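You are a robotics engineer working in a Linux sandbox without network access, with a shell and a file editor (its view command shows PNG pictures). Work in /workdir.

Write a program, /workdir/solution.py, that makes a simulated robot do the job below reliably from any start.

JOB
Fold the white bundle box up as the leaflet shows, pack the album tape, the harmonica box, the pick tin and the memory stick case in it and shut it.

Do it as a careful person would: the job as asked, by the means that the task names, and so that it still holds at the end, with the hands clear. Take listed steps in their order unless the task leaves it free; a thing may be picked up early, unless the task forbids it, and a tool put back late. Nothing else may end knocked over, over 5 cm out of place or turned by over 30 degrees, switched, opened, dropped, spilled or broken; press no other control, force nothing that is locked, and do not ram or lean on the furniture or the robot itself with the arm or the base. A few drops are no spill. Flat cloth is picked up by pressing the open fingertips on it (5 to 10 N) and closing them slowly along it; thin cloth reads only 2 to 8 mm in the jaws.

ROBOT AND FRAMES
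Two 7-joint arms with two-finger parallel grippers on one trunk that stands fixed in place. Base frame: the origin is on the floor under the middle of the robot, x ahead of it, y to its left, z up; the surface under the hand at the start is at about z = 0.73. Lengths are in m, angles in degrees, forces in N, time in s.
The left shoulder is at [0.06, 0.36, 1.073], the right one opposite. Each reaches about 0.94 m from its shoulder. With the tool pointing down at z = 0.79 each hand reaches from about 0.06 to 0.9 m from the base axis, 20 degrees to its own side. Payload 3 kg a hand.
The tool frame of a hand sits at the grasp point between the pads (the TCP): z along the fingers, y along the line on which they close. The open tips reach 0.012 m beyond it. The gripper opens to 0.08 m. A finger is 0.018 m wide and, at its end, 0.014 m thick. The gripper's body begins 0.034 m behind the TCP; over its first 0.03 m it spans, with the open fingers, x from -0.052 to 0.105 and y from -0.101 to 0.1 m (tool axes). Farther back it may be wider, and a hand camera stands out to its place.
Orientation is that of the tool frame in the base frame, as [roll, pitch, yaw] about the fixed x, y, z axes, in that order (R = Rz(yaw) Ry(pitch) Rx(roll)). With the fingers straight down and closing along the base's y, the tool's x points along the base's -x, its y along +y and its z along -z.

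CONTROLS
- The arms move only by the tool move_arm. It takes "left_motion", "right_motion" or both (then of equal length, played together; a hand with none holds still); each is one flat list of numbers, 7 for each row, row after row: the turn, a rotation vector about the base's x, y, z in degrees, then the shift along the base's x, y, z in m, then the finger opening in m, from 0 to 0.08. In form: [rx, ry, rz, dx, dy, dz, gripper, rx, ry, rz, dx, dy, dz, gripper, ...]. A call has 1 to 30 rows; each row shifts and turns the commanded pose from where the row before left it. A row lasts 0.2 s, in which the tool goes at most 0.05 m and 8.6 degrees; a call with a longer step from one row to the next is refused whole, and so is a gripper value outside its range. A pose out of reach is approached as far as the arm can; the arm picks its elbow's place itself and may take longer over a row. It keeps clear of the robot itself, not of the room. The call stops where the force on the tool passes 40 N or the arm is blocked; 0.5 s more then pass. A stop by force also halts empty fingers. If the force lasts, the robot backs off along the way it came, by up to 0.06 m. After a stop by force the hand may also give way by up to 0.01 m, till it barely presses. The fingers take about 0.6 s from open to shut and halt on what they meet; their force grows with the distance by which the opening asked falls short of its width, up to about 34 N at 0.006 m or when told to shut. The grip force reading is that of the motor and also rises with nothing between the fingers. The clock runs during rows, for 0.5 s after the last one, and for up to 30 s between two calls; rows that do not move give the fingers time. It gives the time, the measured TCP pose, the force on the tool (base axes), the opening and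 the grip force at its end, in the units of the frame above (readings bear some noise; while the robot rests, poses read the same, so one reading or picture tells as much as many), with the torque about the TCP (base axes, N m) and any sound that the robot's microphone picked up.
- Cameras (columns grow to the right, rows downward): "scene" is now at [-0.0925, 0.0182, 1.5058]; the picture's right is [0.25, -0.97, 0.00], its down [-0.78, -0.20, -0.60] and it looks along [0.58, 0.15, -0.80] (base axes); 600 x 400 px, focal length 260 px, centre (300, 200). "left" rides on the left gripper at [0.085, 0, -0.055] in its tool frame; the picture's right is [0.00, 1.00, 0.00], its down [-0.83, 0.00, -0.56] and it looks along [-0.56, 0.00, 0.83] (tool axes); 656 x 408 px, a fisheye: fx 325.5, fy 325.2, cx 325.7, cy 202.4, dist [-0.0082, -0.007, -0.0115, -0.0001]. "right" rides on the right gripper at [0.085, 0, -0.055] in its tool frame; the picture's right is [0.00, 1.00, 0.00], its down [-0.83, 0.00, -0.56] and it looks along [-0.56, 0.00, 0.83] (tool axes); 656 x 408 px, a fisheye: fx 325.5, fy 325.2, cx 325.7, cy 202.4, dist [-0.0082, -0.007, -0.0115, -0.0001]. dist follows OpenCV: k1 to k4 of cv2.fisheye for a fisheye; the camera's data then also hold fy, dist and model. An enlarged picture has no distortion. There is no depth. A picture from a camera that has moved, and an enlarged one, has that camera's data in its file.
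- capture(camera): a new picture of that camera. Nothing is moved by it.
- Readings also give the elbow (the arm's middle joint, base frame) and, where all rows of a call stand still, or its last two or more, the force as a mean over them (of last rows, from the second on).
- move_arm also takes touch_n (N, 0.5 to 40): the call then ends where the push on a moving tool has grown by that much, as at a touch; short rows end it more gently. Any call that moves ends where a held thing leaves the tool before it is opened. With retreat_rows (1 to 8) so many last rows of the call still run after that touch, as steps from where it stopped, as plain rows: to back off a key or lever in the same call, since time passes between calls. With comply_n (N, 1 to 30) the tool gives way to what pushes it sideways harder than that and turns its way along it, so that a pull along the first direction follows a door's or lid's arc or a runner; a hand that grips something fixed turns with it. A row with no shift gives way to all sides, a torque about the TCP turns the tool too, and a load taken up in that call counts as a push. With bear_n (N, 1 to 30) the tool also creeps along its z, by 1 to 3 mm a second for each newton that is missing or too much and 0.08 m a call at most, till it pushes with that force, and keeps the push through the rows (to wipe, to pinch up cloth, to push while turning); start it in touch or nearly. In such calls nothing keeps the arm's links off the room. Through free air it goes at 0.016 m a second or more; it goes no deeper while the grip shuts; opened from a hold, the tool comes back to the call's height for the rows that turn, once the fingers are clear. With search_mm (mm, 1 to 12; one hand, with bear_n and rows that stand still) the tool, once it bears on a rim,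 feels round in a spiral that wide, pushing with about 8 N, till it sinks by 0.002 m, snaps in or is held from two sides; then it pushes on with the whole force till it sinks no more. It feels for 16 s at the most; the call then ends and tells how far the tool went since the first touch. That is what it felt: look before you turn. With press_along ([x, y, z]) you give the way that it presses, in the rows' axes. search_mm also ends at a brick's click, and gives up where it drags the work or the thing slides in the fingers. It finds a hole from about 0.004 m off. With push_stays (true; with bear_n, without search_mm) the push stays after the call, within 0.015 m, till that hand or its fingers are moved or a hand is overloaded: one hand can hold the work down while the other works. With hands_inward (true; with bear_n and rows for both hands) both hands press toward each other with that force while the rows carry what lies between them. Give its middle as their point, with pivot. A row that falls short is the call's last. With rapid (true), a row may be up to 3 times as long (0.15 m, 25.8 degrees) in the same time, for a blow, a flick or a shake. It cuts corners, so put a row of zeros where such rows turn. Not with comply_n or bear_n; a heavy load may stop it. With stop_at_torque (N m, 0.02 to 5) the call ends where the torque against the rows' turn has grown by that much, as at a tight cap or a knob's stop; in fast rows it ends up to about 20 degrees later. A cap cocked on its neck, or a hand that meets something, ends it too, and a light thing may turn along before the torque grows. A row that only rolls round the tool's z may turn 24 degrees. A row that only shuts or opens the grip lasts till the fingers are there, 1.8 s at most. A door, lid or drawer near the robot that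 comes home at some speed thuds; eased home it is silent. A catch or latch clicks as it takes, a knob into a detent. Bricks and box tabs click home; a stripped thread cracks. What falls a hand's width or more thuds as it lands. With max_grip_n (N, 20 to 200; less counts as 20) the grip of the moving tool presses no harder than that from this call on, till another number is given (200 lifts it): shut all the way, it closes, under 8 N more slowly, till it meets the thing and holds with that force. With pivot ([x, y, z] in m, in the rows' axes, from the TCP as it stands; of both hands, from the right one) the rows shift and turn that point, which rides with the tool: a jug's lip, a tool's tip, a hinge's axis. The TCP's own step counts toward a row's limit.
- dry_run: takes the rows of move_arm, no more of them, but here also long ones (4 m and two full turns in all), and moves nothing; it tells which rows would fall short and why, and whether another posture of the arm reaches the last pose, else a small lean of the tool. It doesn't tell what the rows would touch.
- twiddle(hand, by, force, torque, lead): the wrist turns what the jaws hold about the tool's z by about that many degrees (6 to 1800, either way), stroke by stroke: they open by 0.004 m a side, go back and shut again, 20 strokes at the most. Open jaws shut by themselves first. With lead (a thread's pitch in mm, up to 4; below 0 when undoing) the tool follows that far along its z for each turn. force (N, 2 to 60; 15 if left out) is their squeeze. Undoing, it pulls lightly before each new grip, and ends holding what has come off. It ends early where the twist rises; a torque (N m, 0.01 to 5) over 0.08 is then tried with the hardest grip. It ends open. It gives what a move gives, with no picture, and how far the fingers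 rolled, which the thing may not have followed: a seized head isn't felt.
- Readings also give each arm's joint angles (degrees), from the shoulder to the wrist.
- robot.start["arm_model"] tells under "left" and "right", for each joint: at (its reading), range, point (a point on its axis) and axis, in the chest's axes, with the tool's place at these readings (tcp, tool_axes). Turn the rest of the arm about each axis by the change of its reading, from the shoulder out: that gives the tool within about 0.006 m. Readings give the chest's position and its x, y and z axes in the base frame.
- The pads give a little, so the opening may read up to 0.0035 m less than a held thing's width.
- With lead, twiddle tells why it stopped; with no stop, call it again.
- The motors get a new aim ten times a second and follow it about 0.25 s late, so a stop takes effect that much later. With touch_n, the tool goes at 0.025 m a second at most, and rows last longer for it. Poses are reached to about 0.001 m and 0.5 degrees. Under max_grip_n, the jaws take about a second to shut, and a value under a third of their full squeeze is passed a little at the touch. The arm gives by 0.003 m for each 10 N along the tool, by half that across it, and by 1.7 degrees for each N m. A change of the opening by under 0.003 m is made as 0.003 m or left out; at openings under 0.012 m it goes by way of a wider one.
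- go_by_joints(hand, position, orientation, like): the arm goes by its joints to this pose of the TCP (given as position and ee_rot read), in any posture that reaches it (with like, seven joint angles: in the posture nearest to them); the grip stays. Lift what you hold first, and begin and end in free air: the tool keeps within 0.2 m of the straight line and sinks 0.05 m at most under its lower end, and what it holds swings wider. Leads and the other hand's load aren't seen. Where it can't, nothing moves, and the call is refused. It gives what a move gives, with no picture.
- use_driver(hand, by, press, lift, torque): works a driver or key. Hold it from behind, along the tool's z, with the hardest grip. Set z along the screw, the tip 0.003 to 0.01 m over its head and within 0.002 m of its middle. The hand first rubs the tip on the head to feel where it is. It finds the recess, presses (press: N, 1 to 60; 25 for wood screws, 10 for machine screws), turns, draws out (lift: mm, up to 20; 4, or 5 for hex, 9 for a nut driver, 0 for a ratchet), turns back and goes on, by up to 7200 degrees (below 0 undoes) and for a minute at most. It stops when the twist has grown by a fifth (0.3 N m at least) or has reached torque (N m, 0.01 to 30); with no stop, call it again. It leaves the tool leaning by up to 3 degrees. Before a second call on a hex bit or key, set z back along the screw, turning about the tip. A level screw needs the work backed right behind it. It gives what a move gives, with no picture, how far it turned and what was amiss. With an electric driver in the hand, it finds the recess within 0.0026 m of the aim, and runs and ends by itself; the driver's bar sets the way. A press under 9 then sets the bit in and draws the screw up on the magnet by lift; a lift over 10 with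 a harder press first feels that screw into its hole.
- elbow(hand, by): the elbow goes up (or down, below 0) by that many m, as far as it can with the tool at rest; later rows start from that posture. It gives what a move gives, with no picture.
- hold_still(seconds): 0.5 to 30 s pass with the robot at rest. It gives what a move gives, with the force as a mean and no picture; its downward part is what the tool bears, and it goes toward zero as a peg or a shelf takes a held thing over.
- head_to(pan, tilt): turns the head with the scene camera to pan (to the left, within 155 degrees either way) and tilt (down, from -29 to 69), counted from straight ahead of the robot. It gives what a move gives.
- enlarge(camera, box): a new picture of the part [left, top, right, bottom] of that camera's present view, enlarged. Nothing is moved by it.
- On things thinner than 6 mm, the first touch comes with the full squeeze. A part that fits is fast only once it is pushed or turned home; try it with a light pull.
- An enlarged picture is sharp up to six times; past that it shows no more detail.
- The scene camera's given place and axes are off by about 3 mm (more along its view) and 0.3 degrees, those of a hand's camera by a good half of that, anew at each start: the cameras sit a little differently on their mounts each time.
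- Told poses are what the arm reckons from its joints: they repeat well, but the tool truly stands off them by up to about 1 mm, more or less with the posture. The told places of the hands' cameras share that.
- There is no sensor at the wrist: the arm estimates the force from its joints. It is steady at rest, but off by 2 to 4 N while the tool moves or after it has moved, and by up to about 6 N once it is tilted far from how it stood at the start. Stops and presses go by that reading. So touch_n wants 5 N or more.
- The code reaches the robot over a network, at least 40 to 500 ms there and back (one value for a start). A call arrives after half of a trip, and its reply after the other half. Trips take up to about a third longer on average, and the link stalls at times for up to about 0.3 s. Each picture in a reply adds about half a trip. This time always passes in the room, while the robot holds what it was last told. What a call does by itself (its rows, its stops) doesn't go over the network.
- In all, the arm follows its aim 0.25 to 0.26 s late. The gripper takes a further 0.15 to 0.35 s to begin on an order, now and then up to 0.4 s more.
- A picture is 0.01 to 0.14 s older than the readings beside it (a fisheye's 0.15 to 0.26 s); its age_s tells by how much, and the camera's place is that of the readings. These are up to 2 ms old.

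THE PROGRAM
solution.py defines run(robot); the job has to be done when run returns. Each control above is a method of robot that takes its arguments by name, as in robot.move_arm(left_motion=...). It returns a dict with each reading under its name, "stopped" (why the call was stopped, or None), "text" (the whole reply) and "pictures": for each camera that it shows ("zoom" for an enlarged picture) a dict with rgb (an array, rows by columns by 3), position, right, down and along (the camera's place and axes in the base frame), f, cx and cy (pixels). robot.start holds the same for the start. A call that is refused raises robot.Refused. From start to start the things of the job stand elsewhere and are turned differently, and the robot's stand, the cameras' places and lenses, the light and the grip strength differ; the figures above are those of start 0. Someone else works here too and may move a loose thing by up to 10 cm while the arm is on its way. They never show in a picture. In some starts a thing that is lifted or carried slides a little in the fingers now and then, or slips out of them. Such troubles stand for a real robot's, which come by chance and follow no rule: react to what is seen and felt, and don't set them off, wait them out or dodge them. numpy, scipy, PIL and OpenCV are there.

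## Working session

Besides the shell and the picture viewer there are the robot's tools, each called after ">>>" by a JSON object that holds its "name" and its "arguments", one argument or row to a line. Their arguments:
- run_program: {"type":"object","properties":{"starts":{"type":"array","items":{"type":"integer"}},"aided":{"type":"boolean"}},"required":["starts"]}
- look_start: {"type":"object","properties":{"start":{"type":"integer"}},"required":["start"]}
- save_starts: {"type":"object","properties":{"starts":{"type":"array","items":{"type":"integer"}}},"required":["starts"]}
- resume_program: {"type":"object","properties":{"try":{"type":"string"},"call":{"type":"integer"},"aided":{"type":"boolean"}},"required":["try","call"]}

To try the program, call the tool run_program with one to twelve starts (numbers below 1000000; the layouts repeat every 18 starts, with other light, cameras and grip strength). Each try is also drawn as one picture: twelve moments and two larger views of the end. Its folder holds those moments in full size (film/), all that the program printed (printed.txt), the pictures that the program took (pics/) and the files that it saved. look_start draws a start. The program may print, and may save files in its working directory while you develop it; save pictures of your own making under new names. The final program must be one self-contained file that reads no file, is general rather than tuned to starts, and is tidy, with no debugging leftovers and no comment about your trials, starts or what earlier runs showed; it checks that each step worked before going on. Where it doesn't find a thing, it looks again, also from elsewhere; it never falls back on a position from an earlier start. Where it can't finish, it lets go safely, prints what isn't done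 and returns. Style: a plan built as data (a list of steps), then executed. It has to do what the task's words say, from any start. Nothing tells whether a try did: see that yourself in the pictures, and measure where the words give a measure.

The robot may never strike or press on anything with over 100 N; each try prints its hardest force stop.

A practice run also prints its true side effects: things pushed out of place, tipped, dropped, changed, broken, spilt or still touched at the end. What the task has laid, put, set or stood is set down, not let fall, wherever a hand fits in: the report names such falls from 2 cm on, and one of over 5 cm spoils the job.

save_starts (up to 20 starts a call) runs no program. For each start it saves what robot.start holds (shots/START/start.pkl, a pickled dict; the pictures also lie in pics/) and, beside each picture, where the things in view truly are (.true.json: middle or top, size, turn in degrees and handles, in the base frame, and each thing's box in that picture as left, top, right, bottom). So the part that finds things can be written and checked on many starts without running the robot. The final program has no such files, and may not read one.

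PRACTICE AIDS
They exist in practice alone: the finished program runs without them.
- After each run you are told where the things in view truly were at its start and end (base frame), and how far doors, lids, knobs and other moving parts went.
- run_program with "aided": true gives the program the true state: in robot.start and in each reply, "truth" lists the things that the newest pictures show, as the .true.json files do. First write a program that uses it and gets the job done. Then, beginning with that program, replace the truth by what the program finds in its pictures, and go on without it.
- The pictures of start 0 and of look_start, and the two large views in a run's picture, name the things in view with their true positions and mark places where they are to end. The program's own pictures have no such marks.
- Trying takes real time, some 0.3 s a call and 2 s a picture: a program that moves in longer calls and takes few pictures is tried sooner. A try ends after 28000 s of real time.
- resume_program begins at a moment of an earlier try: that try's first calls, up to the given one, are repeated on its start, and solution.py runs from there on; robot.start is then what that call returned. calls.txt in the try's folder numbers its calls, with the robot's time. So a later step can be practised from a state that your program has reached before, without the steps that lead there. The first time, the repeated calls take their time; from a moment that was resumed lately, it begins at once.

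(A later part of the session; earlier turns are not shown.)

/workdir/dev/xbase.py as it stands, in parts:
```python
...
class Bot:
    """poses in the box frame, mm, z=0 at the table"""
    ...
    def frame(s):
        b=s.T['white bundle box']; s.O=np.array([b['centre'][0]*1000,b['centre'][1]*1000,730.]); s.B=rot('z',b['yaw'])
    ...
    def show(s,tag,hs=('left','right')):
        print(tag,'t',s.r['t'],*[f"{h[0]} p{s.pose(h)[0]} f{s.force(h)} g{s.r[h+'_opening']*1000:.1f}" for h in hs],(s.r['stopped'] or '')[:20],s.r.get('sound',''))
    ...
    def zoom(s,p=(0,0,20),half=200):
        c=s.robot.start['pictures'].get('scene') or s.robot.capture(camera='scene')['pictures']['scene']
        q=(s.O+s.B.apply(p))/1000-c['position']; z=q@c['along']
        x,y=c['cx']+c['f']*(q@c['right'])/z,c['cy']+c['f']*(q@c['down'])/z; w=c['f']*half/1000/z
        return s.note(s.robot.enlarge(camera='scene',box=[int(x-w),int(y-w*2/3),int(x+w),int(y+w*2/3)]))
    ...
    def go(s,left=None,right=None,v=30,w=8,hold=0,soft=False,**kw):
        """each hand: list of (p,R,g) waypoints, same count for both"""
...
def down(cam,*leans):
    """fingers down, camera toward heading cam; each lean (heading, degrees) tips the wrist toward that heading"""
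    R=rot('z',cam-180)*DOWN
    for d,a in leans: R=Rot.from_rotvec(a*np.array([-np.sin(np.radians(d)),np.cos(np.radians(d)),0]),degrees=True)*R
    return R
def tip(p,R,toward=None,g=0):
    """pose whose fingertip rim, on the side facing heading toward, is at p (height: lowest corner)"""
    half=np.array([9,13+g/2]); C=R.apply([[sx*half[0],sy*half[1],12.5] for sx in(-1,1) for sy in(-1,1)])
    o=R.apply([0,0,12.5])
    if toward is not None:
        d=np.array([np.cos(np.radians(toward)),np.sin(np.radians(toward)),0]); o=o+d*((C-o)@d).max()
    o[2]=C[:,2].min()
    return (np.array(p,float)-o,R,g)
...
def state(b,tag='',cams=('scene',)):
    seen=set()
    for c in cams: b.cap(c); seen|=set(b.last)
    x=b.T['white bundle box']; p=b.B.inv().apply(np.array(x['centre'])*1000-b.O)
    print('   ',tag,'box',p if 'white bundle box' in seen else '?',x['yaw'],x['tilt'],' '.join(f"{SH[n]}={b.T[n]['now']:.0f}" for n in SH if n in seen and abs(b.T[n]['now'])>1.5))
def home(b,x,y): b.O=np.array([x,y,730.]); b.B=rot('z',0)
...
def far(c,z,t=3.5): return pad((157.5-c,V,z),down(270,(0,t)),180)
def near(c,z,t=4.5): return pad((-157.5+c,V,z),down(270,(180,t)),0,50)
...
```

```bash
cd /workdir; ls; ls dev; ls runs | tail -20; cat dev/xbase.py; cat dev/mk.sh
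```

```text
dev
pics
runs
shots
solution.py
start0
chk.py
geo0.py
kin.py
lib.py
mk.sh
rect18.py
sheet.py
xbase.py
013_start0
014_start0
015_start0
016_start0
017_start0
018_start0
019_start0
020_start0
021_start3
022_start11
023_start11
024_start11
025_start13
026_start14
027_start6
027_start9
028_start13
029_start13
030_start13
031_start12
import numpy as np, pickle, time
from scipy.spatial.transform import Rotation as Rot, Slerp
np.set_printoptions(precision=1,suppress=True,linewidth=200)
DOWN=Rot.from_euler('xyz',[180,0,180],degrees=True)
def rot(ax,a): return Rot.from_euler(ax,a,degrees=True)
class Bot:
    """poses in the box frame, mm, z=0 at the table"""
    def __init__(s,robot):
        s.robot=robot; s.r=robot.start; s.T={}; s.note(s.r)
        s.g={h:s.r[h+'_opening']*1000 for h in ('left','right')}
        s.O=np.array([0,0,730.]); s.B=rot('z',0)
        s.cmd={h:s.world(h) for h in s.g}
    def note(s,r):
        if 'left_position' in r: s.r=r
        for t in r.get('truth') or []: s.T[t['name'].replace('white bundle box ','')]=t
        s.last=[t['name'].replace('white bundle box ','') for t in r.get('truth') or []]
        return r
    def frame(s):
        b=s.T['white bundle box']; s.O=np.array([b['centre'][0]*1000,b['centre'][1]*1000,730.]); s.B=rot('z',b['yaw'])
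    def world(s,h): return np.array(s.r[h+'_position'])*1000,Rot.from_euler('xyz',s.r[h+'_ee_rot'],degrees=True)
    def pose(s,h):
        p,R=s.world(h); return s.B.inv().apply(p-s.O),s.B.inv()*R
    def aim(s,h):
        p,R=s.cmd[h]; return s.B.inv().apply(p-s.O),s.B.inv()*R
    def sync(s,*hs):
        for h in hs: s.cmd[h]=s.world(h)
    def force(s,h): return s.B.inv().apply(s.r[h+'_force'])
    def show(s,tag,hs=('left','right')):
        print(tag,'t',s.r['t'],*[f"{h[0]} p{s.pose(h)[0]} f{s.force(h)} g{s.r[h+'_opening']*1000:.1f}" for h in hs],(s.r['stopped'] or '')[:20],s.r.get('sound',''))
    def ang(s,tag='',look=True):
        if look: s.note(s.robot.capture(camera='scene'))
        b=s.T['white bundle box']
        print('  ANG',tag,b['centre'],b['yaw'],b['tilt'],{''.join(w[0] for w in n.split())+('d' if n=='lid' else ''):s.T[n]['now'] for n in s.last if 'now' in s.T[n] and abs(s.T[n]['now'])>0.4})
    def zoom(s,p=(0,0,20),half=200):
        c=s.robot.start['pictures'].get('scene') or s.robot.capture(camera='scene')['pictures']['scene']
        q=(s.O+s.B.apply(p))/1000-c['position']; z=q@c['along']
        x,y=c['cx']+c['f']*(q@c['right'])/z,c['cy']+c['f']*(q@c['down'])/z; w=c['f']*half/1000/z
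        return s.note(s.robot.enlarge(camera='scene',box=[int(x-w),int(y-w*2/3),int(x+w),int(y+w*2/3)]))
    def extra(s):
        return ' | '.join(l for l in s.r['text'].split('\n') if not l.startswith(('t:','left_','right_','chest','head pan','left joints allow','right joints allow')))[:400]
    def cap(s,h):
        return s.note(s.robot.capture(camera=h))
    def go(s,left=None,right=None,v=30,w=8,hold=0,soft=False,**kw):
        """each hand: list of (p,R,g) waypoints, same count for both"""
        P={h:([x] if isinstance(x,tuple) else list(x)) for h,x in (('left',left),('right',right)) if x is not None}
        cur={h:s.aim(h) for h in P}; rows={h:[] for h in P}
        for k in range(max(len(x) for x in P.values())):
            seg={};n=1
            for h in P:
                p,R,g=P[h][min(k,len(P[h])-1)]
                p=cur[h][0] if p is None else np.array(p,float); R=cur[h][1] if R is None else R; g=s.g[h] if g is None else g
                d=s.B.apply(p-cur[h][0]); rv=s.B.apply((R*cur[h][1].inv()).as_rotvec(degrees=True))
                n=max(n,int(np.ceil(np.linalg.norm(d)/v)),int(np.ceil(np.linalg.norm(rv)/w)))
                seg[h]=(rv,d,g); cur[h]=(p,R); s.g[h]=g
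            for h in P:
                rv,d,g=seg[h]; rows[h]+=[list(rv/n)+list(d/n/1000)+[g/1000]]*n
        for h in P: rows[h]+=[[0]*6+[s.g[h]/1000]]*hold
        N=len(rows[h]); m=-(-N//30); 
        for c in np.array_split(np.arange(N),m):
            s.note(s.robot.move_arm(**{h+'_motion':[float(x) for i in c for x in rows[h][i]] for h in P},**kw))
            if s.r['stopped']:
                if 'touch_n' not in kw and not soft: print('STOP',s.r['stopped'][:90]); s.sync('left','right'); s.show('stop'); s.ang('stop'); raise SystemExit
                s.sync(*P); return s.r
        for h in P:
            s.cmd[h]=(s.O+s.B.apply(cur[h][0]),s.B*cur[h][1])
            e=np.linalg.norm(s.cmd[h][0]-s.world(h)[0])
            if e>18: print('SHORT',h,round(e,1),s.extra()); s.sync(h)
        return s.r
def down(cam,*leans):
    """fingers down, camera toward heading cam; each lean (heading, degrees) tips the wrist toward that heading"""
    R=rot('z',cam-180)*DOWN
    for d,a in leans: R=Rot.from_rotvec(a*np.array([-np.sin(np.radians(d)),np.cos(np.radians(d)),0]),degrees=True)*R
    return R
def tip(p,R,toward=None,g=0):
    """pose whose fingertip rim, on the side facing heading toward, is at p (height: lowest corner)"""
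    half=np.array([9,13+g/2]); C=R.apply([[sx*half[0],sy*half[1],12.5] for sx in(-1,1) for sy in(-1,1)])
    o=R.apply([0,0,12.5])
    if toward is not None:
        d=np.array([np.cos(np.radians(toward)),np.sin(np.radians(toward)),0]); o=o+d*((C-o)@d).max()
    o[2]=C[:,2].min()
    return (np.array(p,float)-o,R,g)
SH={'left side':'ls','right side':'rs','left front ear':'lfe','right front ear':'rfe','left back ear':'lbe','right back ear':'rbe','front wall':'fw','wall top':'wt','inner wall':'iw','back wall':'bw','lid':'lid','left lid wing':'lw','right lid wing':'rw','lid flap':'flap'}
def state(b,tag='',cams=('scene',)):
    seen=set()
    for c in cams: b.cap(c); seen|=set(b.last)
    x=b.T['white bundle box']; p=b.B.inv().apply(np.array(x['centre'])*1000-b.O)
    print('   ',tag,'box',p if 'white bundle box' in seen else '?',x['yaw'],x['tilt'],' '.join(f"{SH[n]}={b.T[n]['now']:.0f}" for n in SH if n in seen and abs(b.T[n]['now'])>1.5))
def home(b,x,y): b.O=np.array([x,y,730.]); b.B=rot('z',0)
def drag(b,dx,dy):
    R=b.B.inv()*down(180,(90,15)); d=b.B.inv().apply([dx,dy,0])*1.1
    b.go(left=[((0,30,150),R,0),tip((0,30,12),R)]); b.go(left=[tip((0,30,-.7),R)],v=2,hold=1)
    b.go(left=[tip(d+(0,30,-.7),R)],v=5); b.show('dragged',('left',))
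    b.go(left=[tip(d+(0,30,150),R)]); state(b,'drag',('scene','left')); b.frame()
def pad(p,R,toward,g=80):
    """pose whose trailing finger's pad rim is at p (height: lowest corner), pushing toward that heading"""
    d=np.array([np.cos(np.radians(toward)),np.sin(np.radians(toward)),0]); s=-np.sign(R.apply([0,1,0])@d)
    o=R.apply([0,s*g/2,12.5]); o[2]=min(R.apply([sx*9,s*(g/2+w),12.5])[2] for sx in(-1,1) for w in(0,13))
    return (np.array(p,float)-o,R,g)
V=50
def far(c,z,t=3.5): return pad((157.5-c,V,z),down(270,(0,t)),180)
def near(c,z,t=4.5): return pad((-157.5+c,V,z),down(270,(180,t)),0,50)
def foot(c,z): return tip((108-c,V-10,z),down(180,(0,3)),180,50)
def carry(b,x,y):
    b.go(left=[far(0,150)],right=[((-170,-200,220),down(270),50),near(-8,150)])
    b.go(left=[far(-8,150),far(-8,10)],right=[near(-8,150),near(-8,10)])
    b.go(left=[far(-8,-1)],right=[near(-8,-1)],v=2,hold=1); b.show('down')
    b.go(left=[far(2,-1)],right=[near(2,-1)],v=2,hold=1); b.show('clamp')
    b.O[:2]=(x,y); y0=b.T['white bundle box']['yaw']; O0=np.array(b.T['white bundle box']['centre'])*1000
    L=[];Rr=[];b.B=rot('z',0)
    for k in np.linspace(0,1,9)[1:]:
        Q=rot('z',y0*(1-k)); o=np.r_[(O0-b.O)[:2]*(1-k),0]
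        for W,(p,R,g) in((L,far(2,-1)),(Rr,near(2,-1))): W.append((o+Q.apply(p),Q*R,g))
    b.go(left=L,right=Rr,v=6,hold=1); b.show('carried'); state(b,'',('left',))
#!/bin/bash
cd /workdir; cat dev/xbase.py - > solution.py
```

```bash
cd /workdir; cat dev/kin.py; cat dev/chk.py; cat dev/lib.py; cat dev/sheet.py
```

```text
import pickle,numpy as np
from scipy.spatial.transform import Rotation as Rot
M=pickle.load(open('/workdir/shots/0/start.pkl','rb'))['arm_model']
CH=np.array([0,0,1073.1])
def rod(a,t):
    K=np.array([[0,-a[2],a[1]],[a[2],0,-a[0]],[-a[1],a[0],0]]); return np.eye(3)+np.sin(t)*K+(1-np.cos(t))*K@K
PT={h:np.array(M[h]['point'])*1000+CH for h in M}; AX={h:np.array(M[h]['axis'])/np.linalg.norm(M[h]['axis'],axis=1)[:,None] for h in M}
def fk(h,q):
    R=np.eye(3); t=np.zeros(3); P=[];A=[]
    for i in range(7):
        P.append(R@PT[h][i]+t); A.append(R@AX[h][i])
        Q=rod(AX[h][i],np.radians(q[i]-M[h]['at'][i])); t=t+R@(PT[h][i]-Q@PT[h][i]); R=R@Q
    return np.array(P),np.array(A),R@(np.array(M[h]['tcp'])*1000+CH)+t,R@np.array(M[h]['tool_axes']).T
def swivel(h,q):
    P,A,p,R=fk(h,q); w=P[5]-P[0]; w/=np.linalg.norm(w); e=P[3]-P[0]; e-=w*(e@w); up=np.array([0,0,1.])-w*w[2]; up/=np.linalg.norm(up)
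    return np.degrees(np.arctan2(e@np.cross(up,w),e@up))   # + = elbow to the left
def seg(a,b,r,n=None):
    n=n or max(2,int(np.linalg.norm(b-a)/20)+1); return np.c_[np.linspace(a,b,n),np.full(n,r)]
def hand_spheres(p,R,g=40):
    T=lambda x,y,z: p+R@np.array([x,y,z],float)
    S={'body':np.vstack([seg(T(0,-82,-54),T(0,82,-54),20)]+[seg(T(x,-80,-80),T(x,80,-80),22) for x in(-9,9)]),
       'fingers':np.vstack([np.vstack([seg(T(0,s*(g/2+7),4),T(0,s*(g/2+7),-6),8.5),seg(T(0,s*(g/2+9),-10),T(0,s*(g/2+15),-30),11)]) for s in(-1,1)]),
       'cam':np.vstack([seg(T(85,0,-57),T(85,0,-60),25),seg(T(85,0,-80),T(40,0,-100),14)]),
       'box':seg(T(-36,-15,-62),T(-36,15,-62),17),
       'l7':seg(T(0,0,-130),T(0,0,-250),47),'grip':seg(T(30,0,-132),T(62,0,-132),26)}
    return S
def spheres(h,q,g=40,side=-1):
    P,A,p,R=fk(h,q); S=hand_spheres(p,R,g); w=P[5]; a=A[5]*side; f=A[4]; f=f*np.sign(f@(P[3]-w))
    S['l6']=seg(w,P[6],48)
    S['wrist']=seg(w-a*5,w+a*75,50)
    S['fore']=np.vstack([seg(w+f*200,w+f*384,58),seg(w+a*75,w+f*200+a*60,40)])
    S['elbow']=seg(P[3]-A[3]*60,P[3]+A[3]*60,62)
    S['upper']=seg(P[0],P[2],62)
    S['sh']=seg(P[0]-A[1]*60,P[0]+A[1]*60,66)
    S['base']=np.vstack([seg(P[0],P[0]-(0,0,200),66),seg(P[0]-(20,0,280),P[0]-(60,0,280),90)])
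    return S
def gap(S,T):
    best=(1e9,)
    for a in S:
        for b in T:
            d=(np.linalg.norm(S[a][:,None,:3]-T[b][None,:,:3],axis=2)-S[a][:,None,3]-T[b][None,:,3]).min()
            if d<best[0]: best=(round(d),a,b)
    return best
def ik(h,p,R,q0,sw=None,it=60):
    """nearest solution (least-norm steps); with sw the swivel is held"""
    q=np.array(q0,float); lo,hi=np.array(M[h]['range']).T
    for _ in range(it):
        P,A,t,Q=fk(h,q); e=np.r_[p-t,200*Rot.from_matrix(R@Q.T).as_rotvec()]
        J=np.vstack([np.cross(A,t-P).T,200*A.T])
        if sw is not None:
            s=swivel(h,q); J=np.vstack([J,[200*(swivel(h,q+np.eye(7)[i]*.01)-s)/.01 for i in range(7)]]); e=np.r_[e,200*np.radians(sw-s)]
        n=np.linalg.norm(e)
        if n<.05: break
        q=np.clip(q+np.degrees(J.T@np.linalg.solve(J@J.T+30*np.eye(len(e)),e*min(1,60/n))),lo,hi)
    return q,n
import sys; sys.path.insert(0,'/workdir/dev')
from kin import *
from xbase import *
PL=[(425,275),(450,190),(490,80),(535,310),(560,255),(530,150)]
Q0={'left':[-70,40,80,140,-15,45,0],'right':[35,25,15,115,0,45,-40]}
def solve(h,pose,O,B,sw):
    p=O+B.apply(pose[0]); R=(B*pose[1]).as_matrix(); best=None
    for j in(0,-120,100):
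        q,n=ik(h,p,R,Q0[h][:6]+[j],sw)
        if best is None or n<best[1]: best=(q,n)
        if n<.5: break
    return best
def check(name,L,Rr,swl=40,swr=0,yaw=0,pl=PL,verbose=False):
    out=[]
    for x,y in pl:
        O=np.array([x,y,730.]); B=rot('z',yaw)
        ql,nl=solve('left',L,O,B,swl); qr,nr=solve('right',Rr,O,B,swr)
        g=gap(spheres('left',ql,L[2]),spheres('right',qr,Rr[2]))
        m=[min(np.min(q-np.array(M[h]['range'])[:,0]),np.min(np.array(M[h]['range'])[:,1]-q)) for h,q in(('left',ql),('right',qr))]
        out.append(f"{g[0]}{':'+g[1]+'-'+g[2] if g[0]<30 else ''}"+(' L!' if nl>.5 else f' l{m[0]:.0f}' if m[0]<12 else '')+(' R!' if nr>.5 else f' r{m[1]:.0f}' if m[1]<12 or qr[3]<45 else ''))
        if verbose: print(np.round(ql),np.round(qr))
    print(name.ljust(22),' | '.join(out))
import json,numpy as np,cv2
from PIL import Image
def load(f):
    d=json.load(open(f[:-4]+'.json')); d={k:(np.array(v) if isinstance(v,list) else v) for k,v in d.items()}
    d['rgb']=np.array(Image.open(f).convert('RGB')); return d
def project(pic,P):
    Q=(np.asarray(P)-pic['position'])@np.array([pic['right'],pic['down'],pic['along']]).T
    x,y,z=Q[...,0],Q[...,1],Q[...,2]
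    if pic.get('model')=='fisheye':
        r=np.hypot(x,y)+1e-12; t=np.arctan2(r,z); k=pic['dist']
        td=t*(1+k[0]*t**2+k[1]*t**4+k[2]*t**6+k[3]*t**8)
        return np.stack([pic['cx']+pic['f']*td*x/r,pic['cy']+pic['fy']*td*y/r],-1)
    return np.stack([pic['cx']+pic['f']*x/z,pic['cy']+pic.get('fy',pic['f'])*y/z],-1)
import sys,glob
from PIL import Image,ImageDraw
# usage: sheet.py run cols [pattern] [scale] [first] [last]
run=sorted(glob.glob(f'/workdir/runs/*{sys.argv[1]}_*'))[-1] if sys.argv[1]!='last' else sorted(glob.glob('/workdir/runs/*'))[-1]
cols=int(sys.argv[2]); pat=sys.argv[3] if len(sys.argv)>3 else 'zoom'; sc=float(sys.argv[4]) if len(sys.argv)>4 else 1
fs=[f for f in sorted(glob.glob(run+'/pics/*.png')) if any(p in f.split('/')[-1] for p in pat.split(',')) and '/000_' not in f]
if len(sys.argv)>5: fs=fs[int(sys.argv[5]):int(sys.argv[6]) if len(sys.argv)>6 else None]
if not fs: Image.new("RGB",(20,20)).save("/tmp/a.png"); sys.exit("no pictures")
w,h=int(600*sc),int(400*sc)
W=Image.new('RGB',(w*cols,h*(-(-len(fs)//cols))))
for i,f in enumerate(fs):
    im=Image.open(f).convert('RGB').resize((w,h),Image.LANCZOS); ImageDraw.Draw(im).text((3,3),f.split('/')[-1][:-4],fill=(255,255,0)); W.paste(im,((i%cols)*w,(i//cols)*h))
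W.save('/tmp/a.png'); print(run,len(fs))
```

View /workdir/start0/pics/000_scene.png

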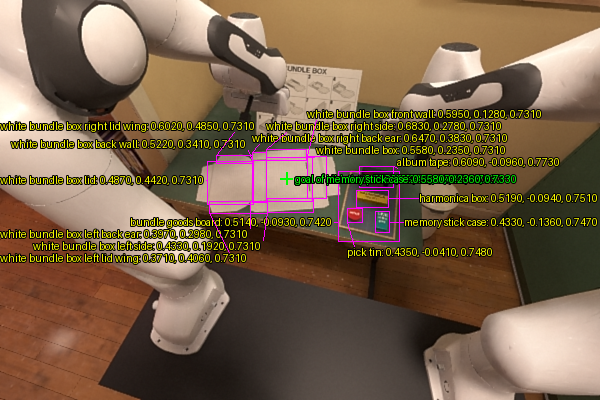

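```bash
cd /workdir; tail -n +112 solution.py; ls pics runs/029_start13; cat runs/029_start13/calls.txt | head -20; cat shots/0/pics/000_scene.true.json | head -c 5000
```

```text
        for W,(p,R,g) in((L,far(2,-1)),(Rr,near(2,-1))): W.append((o+Q.apply(p),Q*R,g))
    b.go(left=L,right=Rr,v=6,hold=1); b.show('carried'); state(b,'',('left',))
def run(robot):
    b=Bot(robot); home(b,0,0); rng=np.random.default_rng(1); log=[]
    def rec(k): log.append((k,{x:b.r[x] for x in b.r if x not in('pictures','truth','arm_model')}))
    def rnd(h):
        cam=rng.choice([90,180,270] if h=='left' else [180,270,360])+rng.uniform(-20,20)
        return down(cam,(rng.uniform(30,150) if h=='left' else rng.uniform(190,310),rng.choice([0,0,15,30])))
    for k in range(45):
        c=np.array([rng.uniform(400,470),rng.uniform(80,300),200]); a=np.radians(rng.uniform(-15,150))
        d=np.array([np.cos(a),np.sin(a),0]); RL,RR=rnd('left'),rnd('right'); dz=np.array([0,0,rng.uniform(-30,30)])
        try:
            b.go(left=[((430,420,200),None,40)],right=[((400,-120,200),None,40)],v=50,soft=True); b.sync('left','right')
            b.go(left=[((430,420,200),down(180),40),((430,420,200),RL,40),(c+d*120+(0,120,0),RL,40)],right=[((400,-120,200),down(270),40),((400,-120,200),RR,40),(c-d*120-(0,120,0)+dz,RR,40)],v=50,w=8.5,soft=True); b.sync('left','right'); rec('a')
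            b.go(left=[(c+d*150,RL,40)],right=[(c-d*150+dz,RR,40)],v=40,soft=True); b.sync('left','right'); rec('b')
            b.go(left=[(c+d*10,RL,40)],right=[(c-d*10+dz,RR,40)],v=10,soft=True); b.sync('left','right'); rec('c')
        except robot.Refused as e: print(e)
    pickle.dump(log,open('log.pkl','wb'))
pics:

runs/029_start13:
calls.txt
film
film.png
pics
printed.txt
solution.py
1 2.9 s move_arm
2 5.2 s move_arm
3 7.3 s move_arm
4 9.3 s move_arm
5 9.5 s capture
6 9.8 s capture
7 16.0 s move_arm
8 17.9 s move_arm
9 20.0 s move_arm
10 22.0 s move_arm
11 26.1 s move_arm
12 26.3 s capture
13 27.8 s move_arm
14 30.5 s move_arm
15 30.7 s capture
16 32.8 s move_arm
17 33.0 s capture
18 35.6 s move_arm
19 35.9 s capture
20 38.5 s move_arm
{"time_s": 0.0, "things": [{"name": "white bundle box", "centre": [0.558, 0.235, 0.731], "size": [0.213, 0.173, 0.003], "yaw": 19.0, "tilt": 0, "foot_top_z": [0.73, 0.733], "box": [266, 157, 312, 201]}, {"name": "album tape", "centre": [0.609, -0.096, 0.773], "size": [0.109, 0.069, 0.017], "yaw": -91.0, "tilt": 90, "foot_top_z": [0.739, 0.808], "box": [359, 166, 393, 187]}, {"name": "white bundle box inside", "top": [0.558, 0.236, 0.733], "size": [0.186, 0.136], "yaw": 19.0}, {"name": "harmonica box", "centre": [0.519, -0.094, 0.751], "size": [0.108, 0.034, 0.024], "yaw": -91.0, "tilt": 0, "foot_top_z": [0.739, 0.763], "box": [356, 190, 388, 207]}, {"name": "pick tin", "centre": [0.435, -0.041, 0.748], "size": [0.05, 0.05, 0.018], "yaw": -91.0, "tilt": 0, "foot_top_z": [0.739, 0.757], "box": [347, 208, 362, 222]}, {"name": "memory stick case", "centre": [0.433, -0.136, 0.747], "size": [0.038, 0.07, 0.017], "yaw": -91.0, "tilt": 0, "foot_top_z": [0.739, 0.756], "box": [375, 211, 389, 232]}, {"name": "bundle goods board", "centre":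 [0.514, -0.093, 0.742], "size": [0.19, 0.27, 0.025], "yaw": -91.0, "tilt": 0, "foot_top_z": [0.73, 0.755], "box": [338, 171, 399, 241]}, {"name": "white bundle box back wall", "centre": [0.522, 0.341, 0.731], "moves": "turns", "axis": [0.95, 0.32, 0.0], "pivot": [0.53, 0.317, 0.731], "now": -0.0, "shut_open": [90.0, 0.0], "box": [252, 160, 266, 202]}, {"name": "white bundle box right back ear", "centre": [0.647, 0.383, 0.731], "handles": [[0.636, 0.403, 0.731]], "moves": "turns", "axis": [0.95, 0.32, 0.0], "pivot": [0.657, 0.356, 0.731], "now": 0.0, "shut_open": [90.0, 0.0], "box": [252, 152, 266, 160]}, {"name": "white bundle box right side", "centre": [0.683, 0.278, 0.731], "moves": "turns", "axis": [0.32, -0.95, 0.0], "pivot": [0.659, 0.269, 0.731], "now": 0.0, "shut_open": [90.0, 0.0], "box": [266, 149, 306, 160]}, {"name": "white bundle box lid", "centre": [0.487, 0.442, 0.731], "moves": "turns", "axis": [0.95, 0.32, 0.0], "pivot": [0.514, 0.365, 0.731], "now": 0.0, "shut_open": [90.0, 0.0], "box": [207, 161, 253, 204]}, {"name": "white bundle box left back ear", "centre": [0.397, 0.298, 0.731], "handles": [[0.4, 0.322, 0.731]], "moves": "turns", "axis": [0.95, 0.32, 0.0], "pivot": [0.406, 0.271, 0.731], "now": 0.0, "shut_open": [90.0, 0.0], "box": [250, 201, 267, 213]}, {"name": "white bundle box right lid wing", "centre": [0.602, 0.485, 0.731], "handles": [[0.612, 0.501, 0.731]], "moves": "turns", "axis": [0.32, -0.95, 0.0], "pivot": [0.584, 0.475, 0.731], "now": 0.0, "shut_open": [90.0, 0.0], "box": [216, 155, 252, 163]}, {"name": "white bundle box left side", "centre": [0.433, 0.192, 0.731], "moves": "turns", "axis": [-0.32, 0.95, 0.0], "pivot": [0.457, 0.2, 0.731], "now": 0.0, "shut_open": [90.0, 0.0], "box": [267, 198, 313, 212]}, {"name": "white bundle box front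 wall", "centre": [0.595, 0.128, 0.731], "moves": "turns", "axis": [-0.95, -0.32, 0.0], "pivot": [0.586, 0.153, 0.731], "now": -0.0, "shut_open": [90.0, 0.0], "box": [307, 156, 326, 198]}, {"name": "white bundle box left lid wing", "centre": [0.371, 0.406, 0.731], "handles": [[0.353, 0.412, 0.731]], "moves": "turns", "axis": [-0.32, 0.95, 0.0], "pivot": [0.391, 0.409, 0.731], "now": 0.0, "shut_open": [90.0, 0.0], "box": [209, 201, 250, 213]}]}
```

```bash
cd /workdir; cat >> dev/xbase.py <<'E'
def sd(a): return np.sin(np.radians(a))
def cd(a): return np.cos(np.radians(a))
def xf(s,u,z,t=4,g=80,v=15):
    """x face of hand on side s (+1 far, -1 near) at distance u from the middle"""
    return tip((s*u,v,z),down(180,(90-90*s,t)),90+90*s,g)
def both(b,pts,**kw):
    return b.go(left=[xf(1,*p) for p in pts],right=[xf(-1,*p) for p in pts],**kw)
E
dev/mk.sh <<'E'
def run(robot):
    b=Bot(robot); home(b,480,140)
    b.go(left=[far(-8,3),far(-8,150)],right=[near(-8,3),near(-8,150)])
    both(b,[(175,150)]); state(b,'',('scene','left')); b.frame()
    both(b,[(165,10)]); both(b,[(165,-1)],v=3,hold=1); b.show('down')
    both(b,[(153,-1)],v=3,hold=1); b.show('clamp')
    both(b,[(153,13)],v=3,hold=1); b.show('lift'); state(b,'',('left',))
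    both(b,[(147,13)],v=2,hold=1); b.show('sq1'); state(b,'',('left',))
    both(b,[(145,13)],v=2,hold=1); b.show('sq2'); state(b,'',('left',))
    for th,A in((20,21),(26,19),(32,17),(38,16)):
        both(b,[(106.5+(51-A/2.35)*cd(th)-2.0*sd(th),(51-A/3)*sd(th)+1.5*cd(th))],v=2,hold=1); b.show(f'th{th}'); state(b,'',('left',))
    b.zoom((0,0,20),220)
    b.robot.hold_still(seconds=3)
    both(b,[(155,22),(166,14)],v=4); state(b,'rel',('left','scene'))
E
```

```text
(no output)
```

>>> {"name": "resume_program", "arguments": {
  "try": "029_start13",
  "call": 12,
  "aided": true
}}

```text
start 13: the program ran to its end; ended at 58 s after 27 calls; force stops 0; side effects: none; picture: runs/032_start13/film.png
truly, at the start (base frame, m): white bundle box middle [0.508, 0.153, 0.731], turned 32.0 degrees; album tape middle [0.606, -0.227, 0.773], turned -92.0 degrees; white bundle box inside top [0.507, 0.154, 0.733], turned 32.0 degrees; harmonica box middle [0.516, -0.224, 0.751], turned -92.0 degrees; pick tin middle [0.432, -0.172, 0.748], turned -92.0 degrees; memory stick case middle [0.43, -0.267, 0.747], turned -92.0 degrees; white bundle box right side middle [0.621, 0.222, 0.731], turned to 0.0 degrees (shut 90.0, open 0.0); white bundle box right back ear middle [0.562, 0.317, 0.731], turned to 0.0 degrees (shut 90.0, open 0.0); box leaflet middle [0.804, 0.138, 0.863], turned -90.0 degrees; white bundle box right front ear middle [0.68, 0.127, 0.731], turned to -0.0 degrees (shut 90.0, open 0.0); white bundle box back wall middle [0.449, 0.249, 0.731], turned to -0.0 degrees (shut 90.0, open 0.0); white bundle box front wall middle [0.567, 0.057, 0.731], turned to -0.0 degrees (shut 90.0, open 0.0); white bundle box wall top middle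 [0.582, 0.033, 0.731], turned to -0.0 degrees (shut 90.0, open 0.0); white bundle box right lid wing middle [0.495, 0.406, 0.731], turned to 0.0 degrees (shut 90.0, open 0.0); bundle goods board middle [0.511, -0.224, 0.742], turned -92.0 degrees; white bundle box inner wall middle [0.597, 0.009, 0.731], turned to -0.0 degrees (shut 90.0, open 0.0)
truly, at the end (base frame, m): white bundle box middle [0.481, 0.139, 0.732], turned 2.0 degrees; white bundle box inside top [0.481, 0.141, 0.733], turned 2.0 degrees; harmonica box middle [0.516, -0.224, 0.751], turned -92.0 degrees; pick tin middle [0.432, -0.172, 0.748], turned -92.0 degrees; white bundle box right side middle [0.613, 0.143, 0.732], turned to 1.1 degrees (shut 90.0, open 0.0); white bundle box left side middle [0.349, 0.136, 0.732], turned to 1.2 degrees (shut 90.0, open 0.0); white bundle box left back ear middle [0.346, 0.247, 0.732], turned to -0.0 degrees (shut 90.0, open 0.0); white bundle box right back ear middle [0.61, 0.255, 0.732], turned to 0.1 degrees (shut 90.0, open 0.0); white bundle box right front ear middle [0.616, 0.03, 0.732], turned to 0.0 degrees (shut 90.0, open 0.0); white bundle box left front ear middle [0.352, 0.023, 0.732], turned to -0.0 degrees (shut 90.0, open 0.0); box leaflet middle [0.804, 0.138, 0.863], turned -90.0 degrees; white bundle box back wall middle [0.478, 0.251, 0.732], turned to -0.0 degrees (shut 90.0, open 0.0); white bundle box left lid wing middle [0.353, 0.358, 0.732], turned to 0.0 degrees (shut 90.0, open 0.0); white bundle box right lid wing middle [0.597, 0.365, 0.732], turned to 0.1 degrees (shut 90.0, open 0.0); white bundle box front wall middle [0.484, 0.027, 0.732], turned to 0.0 degrees (shut 90.0, open 0.0); white bundle box wall top middle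 [0.485, -0.002, 0.732], turned to 0.0 degrees (shut 90.0, open 0.0)
truly, parts that move: white bundle box right side turns from 90 (shut) to 0 (open) degrees: 0 at the start, -0.2 to 1.1 on the way, 1.1 at the end; white bundle box right back ear turns from 90 (shut) to 0 (open) degrees: 0 at the start, 0 to 0.1 on the way, 0.1 at the end; white bundle box right front ear turns from 90 (shut) to 0 (open) degrees: -0 at the start, -0 to 0.1 on the way, 0 at the end; white bundle box back wall turns from 90 (shut) to 0 (open) degrees: -0 at the start, -1.5 to -0 on the way, -0 at the end; white bundle box front wall turns from 90 (shut) to 0 (open) degrees: -0 at the start, -0 to -0 on the way, 0 at the end; white bundle box wall top turns from 90 (shut) to 0 (open) degrees: -0 at the start, -0 to -0 on the way, 0 at the end; white bundle box right lid wing turns from 90 (shut) to 0 (open) degrees: 0 at the start, 0 to 0.1 on the way, 0.1 at the end; white bundle box inner wall turns from 90 (shut) to 0 (open) degrees: -0 at the start, -0 to -0 on the way, 0 at the end
     box [ 0. -1.  2.] 1.0 0 
down t 35.7 l p[175.4  15.6  12.7] f[2.4 2.  2. ] g80.0 r p[-174.5   15.    12.3] f[0.4 0.3 1.2] g80.0  
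clamp t 37.6 l p[165.4  16.   12.9] f[11.6  0.6  0.9] g80.0 r p[-166.7   15.4   12.5] f[-9.7 -0.3  5.2] g80.0  
lift t 39.5 l p[165.4  16.2  26. ] f[ 9.8  1.1 -0.6] g80.0 r p[-166.4   15.1   24.5] f[-9.1  1.2  0.5] g80.0  
     box [-1. -1. 14.] 1.0 0 
sq1 t 41.6 l p[156.8  16.2  25.6] f[0.7 1.3 0.9] g80.0 r p[-156.2   14.3   25.4] f[ 0.3 -1.4  1.5] g80.0  
     box [ 1. -0.  2.] 2.0 0 
sq2 t 43.1 l p[155.1  16.3  25.7] f[0.6 1.8 0.7] g80.0 r p[-154.6   14.5   25.8] f[-0.  -1.4  1.6] g80.0  
     box [ 1. -0.  2.] 2.0 0 
th20 t 44.8 l p[155.1  16.2  29.2] f[ 2.8  2.2 -1.1] g80.0 r p[-154.6   14.4   29.4] f[-0.  -0.9  0.4] g80.0  
     box [ 1. -0.  2.] 2.0 0 
th26 t 46.7 l p[153.9  16.2  33.9] f[ 1.9  1.8 -1.5] g80.0 r p[-153.6   14.6   34. ] f[-0.7 -0.8  1.2] g80.0  
     box [ 1. -0.  2.] 2.0 0 
th32 t 48.5 l p[152.6  16.2  38. ] f[ 1.9  3.  -1.6] g80.0 r p[-152.4   14.6   38.1] f[-1.3  0.   0.9] g80.0  
     box [ 1. -0.  2.] 2.0 0 
th38 t 50.4 l p[150.2  16.4  41.9] f[ 1.2  2.5 -0.7] g80.0 r p[-149.3   14.6   42.2] f[-0.2 -0.5 -0.6] g80.0  
     box [ 1. -0.  2.] 2.0 0 
    rel box [ 1. -0.  2.] 2.0 0
```

```bash
cd /workdir; dev/mk.sh <<'E'
def run(robot):
    b=Bot(robot); home(b,480,140)
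    def pp(pts,**kw): b.go(left=[far(157.5-u,z) for u,z in pts],right=[near(157.5-u,z) for u,z in pts],**kw)
    pp([(153,-1)],v=3,hold=1); b.show('clamp')
    pp([(153,13)],v=3,hold=1); b.show('lift'); state(b,'',('left',))
    pp([(149,13)],v=2,hold=1); b.show('sq1'); state(b,'',('left',))
    pp([(145.5,13)],v=2,hold=1); b.show('sq2'); state(b,'',('left',))
    for th,A in((20,21),(26,19),(32,17),(38,16)):
        pp([(106.5+(51-A/2.35)*cd(th)-2.0*sd(th),(51-A/3)*sd(th)+1.5*cd(th))],v=2,hold=1); b.show(f'th{th}'); state(b,'',('left',))
    b.zoom((0,0,20),220)
    b.robot.hold_still(seconds=3)
    pp([(155,22),(166,14)],v=4); state(b,'rel',('left','scene'))
E
```

```text
(no output)
```

>>> {"name": "resume_program", "arguments": {
  "try": "029_start13",
  "call": 12,
  "aided": true
}}

```text
start 13: the program ran to its end; ended at 49 s after 21 calls; force stops 0; side effects: none; picture: runs/033_start13/film.png
truly, at the start (base frame, m): white bundle box middle [0.508, 0.153, 0.731], turned 32.0 degrees; album tape middle [0.606, -0.227, 0.773], turned -92.0 degrees; white bundle box inside top [0.507, 0.154, 0.733], turned 32.0 degrees; harmonica box middle [0.516, -0.224, 0.751], turned -92.0 degrees; pick tin middle [0.432, -0.172, 0.748], turned -92.0 degrees; memory stick case middle [0.43, -0.267, 0.747], turned -92.0 degrees; white bundle box right side middle [0.621, 0.222, 0.731], turned to 0.0 degrees (shut 90.0, open 0.0); white bundle box right back ear middle [0.562, 0.317, 0.731], turned to 0.0 degrees (shut 90.0, open 0.0); box leaflet middle [0.804, 0.138, 0.863], turned -90.0 degrees; white bundle box right front ear middle [0.68, 0.127, 0.731], turned to -0.0 degrees (shut 90.0, open 0.0); white bundle box back wall middle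 [0.449, 0.249, 0.731], turned to -0.0 degrees (shut 90.0, open 0.0); white bundle box front wall middle [0.567, 0.057, 0.731], turned to -0.0 degrees (shut 90.0, open 0.0); white bundle box wall top middle [0.582, 0.033, 0.731], turned to -0.0 degrees (shut 90.0, open 0.0); white bundle box right lid wing middle [0.495, 0.406, 0.731], turned to 0.0 degrees (shut 90.0, open 0.0); bundle goods board middle [0.511, -0.224, 0.742], turned -92.0 degrees; white bundle box inner wall middle [0.597, 0.009, 0.731], turned to -0.0 degrees (shut 90.0, open 0.0)
truly, at the end (base frame, m): white bundle box middle [0.473, 0.142, 0.732], turned 1.0 degrees; white bundle box inside top [0.473, 0.143, 0.733], turned 1.0 degrees; pick tin middle [0.432, -0.172, 0.748], turned -92.0 degrees; memory stick case middle [0.43, -0.267, 0.747], turned -92.0 degrees; white bundle box right side middle [0.605, 0.144, 0.732], turned to -0.0 degrees (shut 90.0, open 0.0); white bundle box left side middle [0.341, 0.139, 0.732], turned to -0.2 degrees (shut 90.0, open 0.0); white bundle box left back ear middle [0.339, 0.251, 0.732], turned to 0.1 degrees (shut 90.0, open 0.0); white bundle box right back ear middle [0.603, 0.255, 0.732], turned to 0.1 degrees (shut 90.0, open 0.0); white bundle box back wall middle [0.471, 0.254, 0.732], turned to -0.3 degrees (shut 90.0, open 0.0); white bundle box right front ear middle [0.607, 0.031, 0.732], turned to 0.1 degrees (shut 90.0, open 0.0); white bundle box left front ear middle [0.343, 0.027, 0.732], turned to 0.3 degrees (shut 90.0, open 0.0); white bundle box left lid wing middle [0.348, 0.362, 0.732], turned to 0.2 degrees (shut 90.0, open 0.0); white bundle box right lid wing middle [0.591, 0.366, 0.732], turned to 0.0 degrees (shut 90.0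, open 0.0); box leaflet middle [0.804, 0.138, 0.863], turned -90.0 degrees; white bundle box front wall middle [0.475, 0.029, 0.732], turned to 0.1 degrees (shut 90.0, open 0.0); white bundle box lid middle [0.469, 0.361, 0.732], turned to 0.3 degrees (shut 90.0, open 0.0)
truly, parts that move: white bundle box right side turns from 90 (shut) to 0 (open) degrees: 0 at the start, -0.1 to 1.9 on the way, -0 at the end; white bundle box right back ear turns from 90 (shut) to 0 (open) degrees: 0 at the start, 0 to 0.1 on the way, 0.1 at the end; white bundle box right front ear turns from 90 (shut) to 0 (open) degrees: -0 at the start, -0 to 0.1 on the way, 0.1 at the end; white bundle box back wall turns from 90 (shut) to 0 (open) degrees: -0 at the start, -1.5 to -0 on the way, -0.3 at the end; white bundle box front wall turns from 90 (shut) to 0 (open) degrees: -0 at the start, -0 to 0.1 on the way, 0.1 at the end; white bundle box wall top turns from 90 (shut) to 0 (open) degrees: -0 at the start, -0 to -0 on the way, -0 at the end; white bundle box right lid wing turns from 90 (shut) to 0 (open) degrees: 0 at the start, 0 to 0 on the way, 0 at the end; white bundle box inner wall turns from 90 (shut) to 0 (open) degrees: -0 at the start, -0 to -0 on the way, -0 at the end
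clamp t 27.8 l p[116.4  50.5  15.3] f[10.2  1.3 -1.1] g80.0 r p[-132.4   50.4   14.5] f[-10.   -0.6  -0.8] g51.1  
lift t 29.7 l p[116.1  50.9  28.4] f[ 7.5  1.7 -3.3] g80.0 r p[-132.6   50.6   27.7] f[-8.2 -1.  -0.7] g50.8  
     box [-1.  0. 15.] 1.0 0 
sq1 t 31.6 l p[115.1  50.3  30.8] f[17.3  2.9 -0.1] g80.0 r p[-132.6   51.2   26.8] f[-15.2  -0.8  -0.7] g51.7  
     box [-1.  0. 16.] 1.0 1 
sq2 t 33.3 l p[114.5  51.1  31.3] f[23.1  2.3  0.8] g80.0 r p[-132.4   51.3   26.4] f[-23.3  -2.   -0.2] g52.7  
     box [-2.  1. 14.] 1.0 1 ls=3 rs=2
th20 t 34.9 l p[114.1  50.9  35.4] f[23.5  2.7  0.1] g80.0 r p[-132.6   51.7   30. ] f[-23.6  -0.4  -1.1] g52.7  
     box [-2.  1. 18.] 1.0 1 ls=3 rs=2
th26 t 37.4 l p[105.2  50.5  36. ] f[ 1.7 -0.7  0.1] g80.0 r p[-120.2   49.4   36.1] f[-0.7  0.6  1.1] g50.1  
     box [-7.  2.  2.] 1.0 0 
th32 t 39.3 l p[103.2  50.5  40.9] f[ 1.7  2.  -1. ] g80.0 r p[-119.1   49.3   41.1] f[-0.1  0.8  0.6] g50.1  
     box [-7.  2.  2.] 1.0 0 
th38 t 41.1 l p[101.2  51.1  44.6] f[ 0.2  2.6 -1. ] g80.0 r p[-116.2   49.9   44.9] f[-0.2  0.3  0.2] g50.1  
     box [-7.  2.  2.] 1.0 0 
    rel box [-7.  2.  2.] 1.0 0
```

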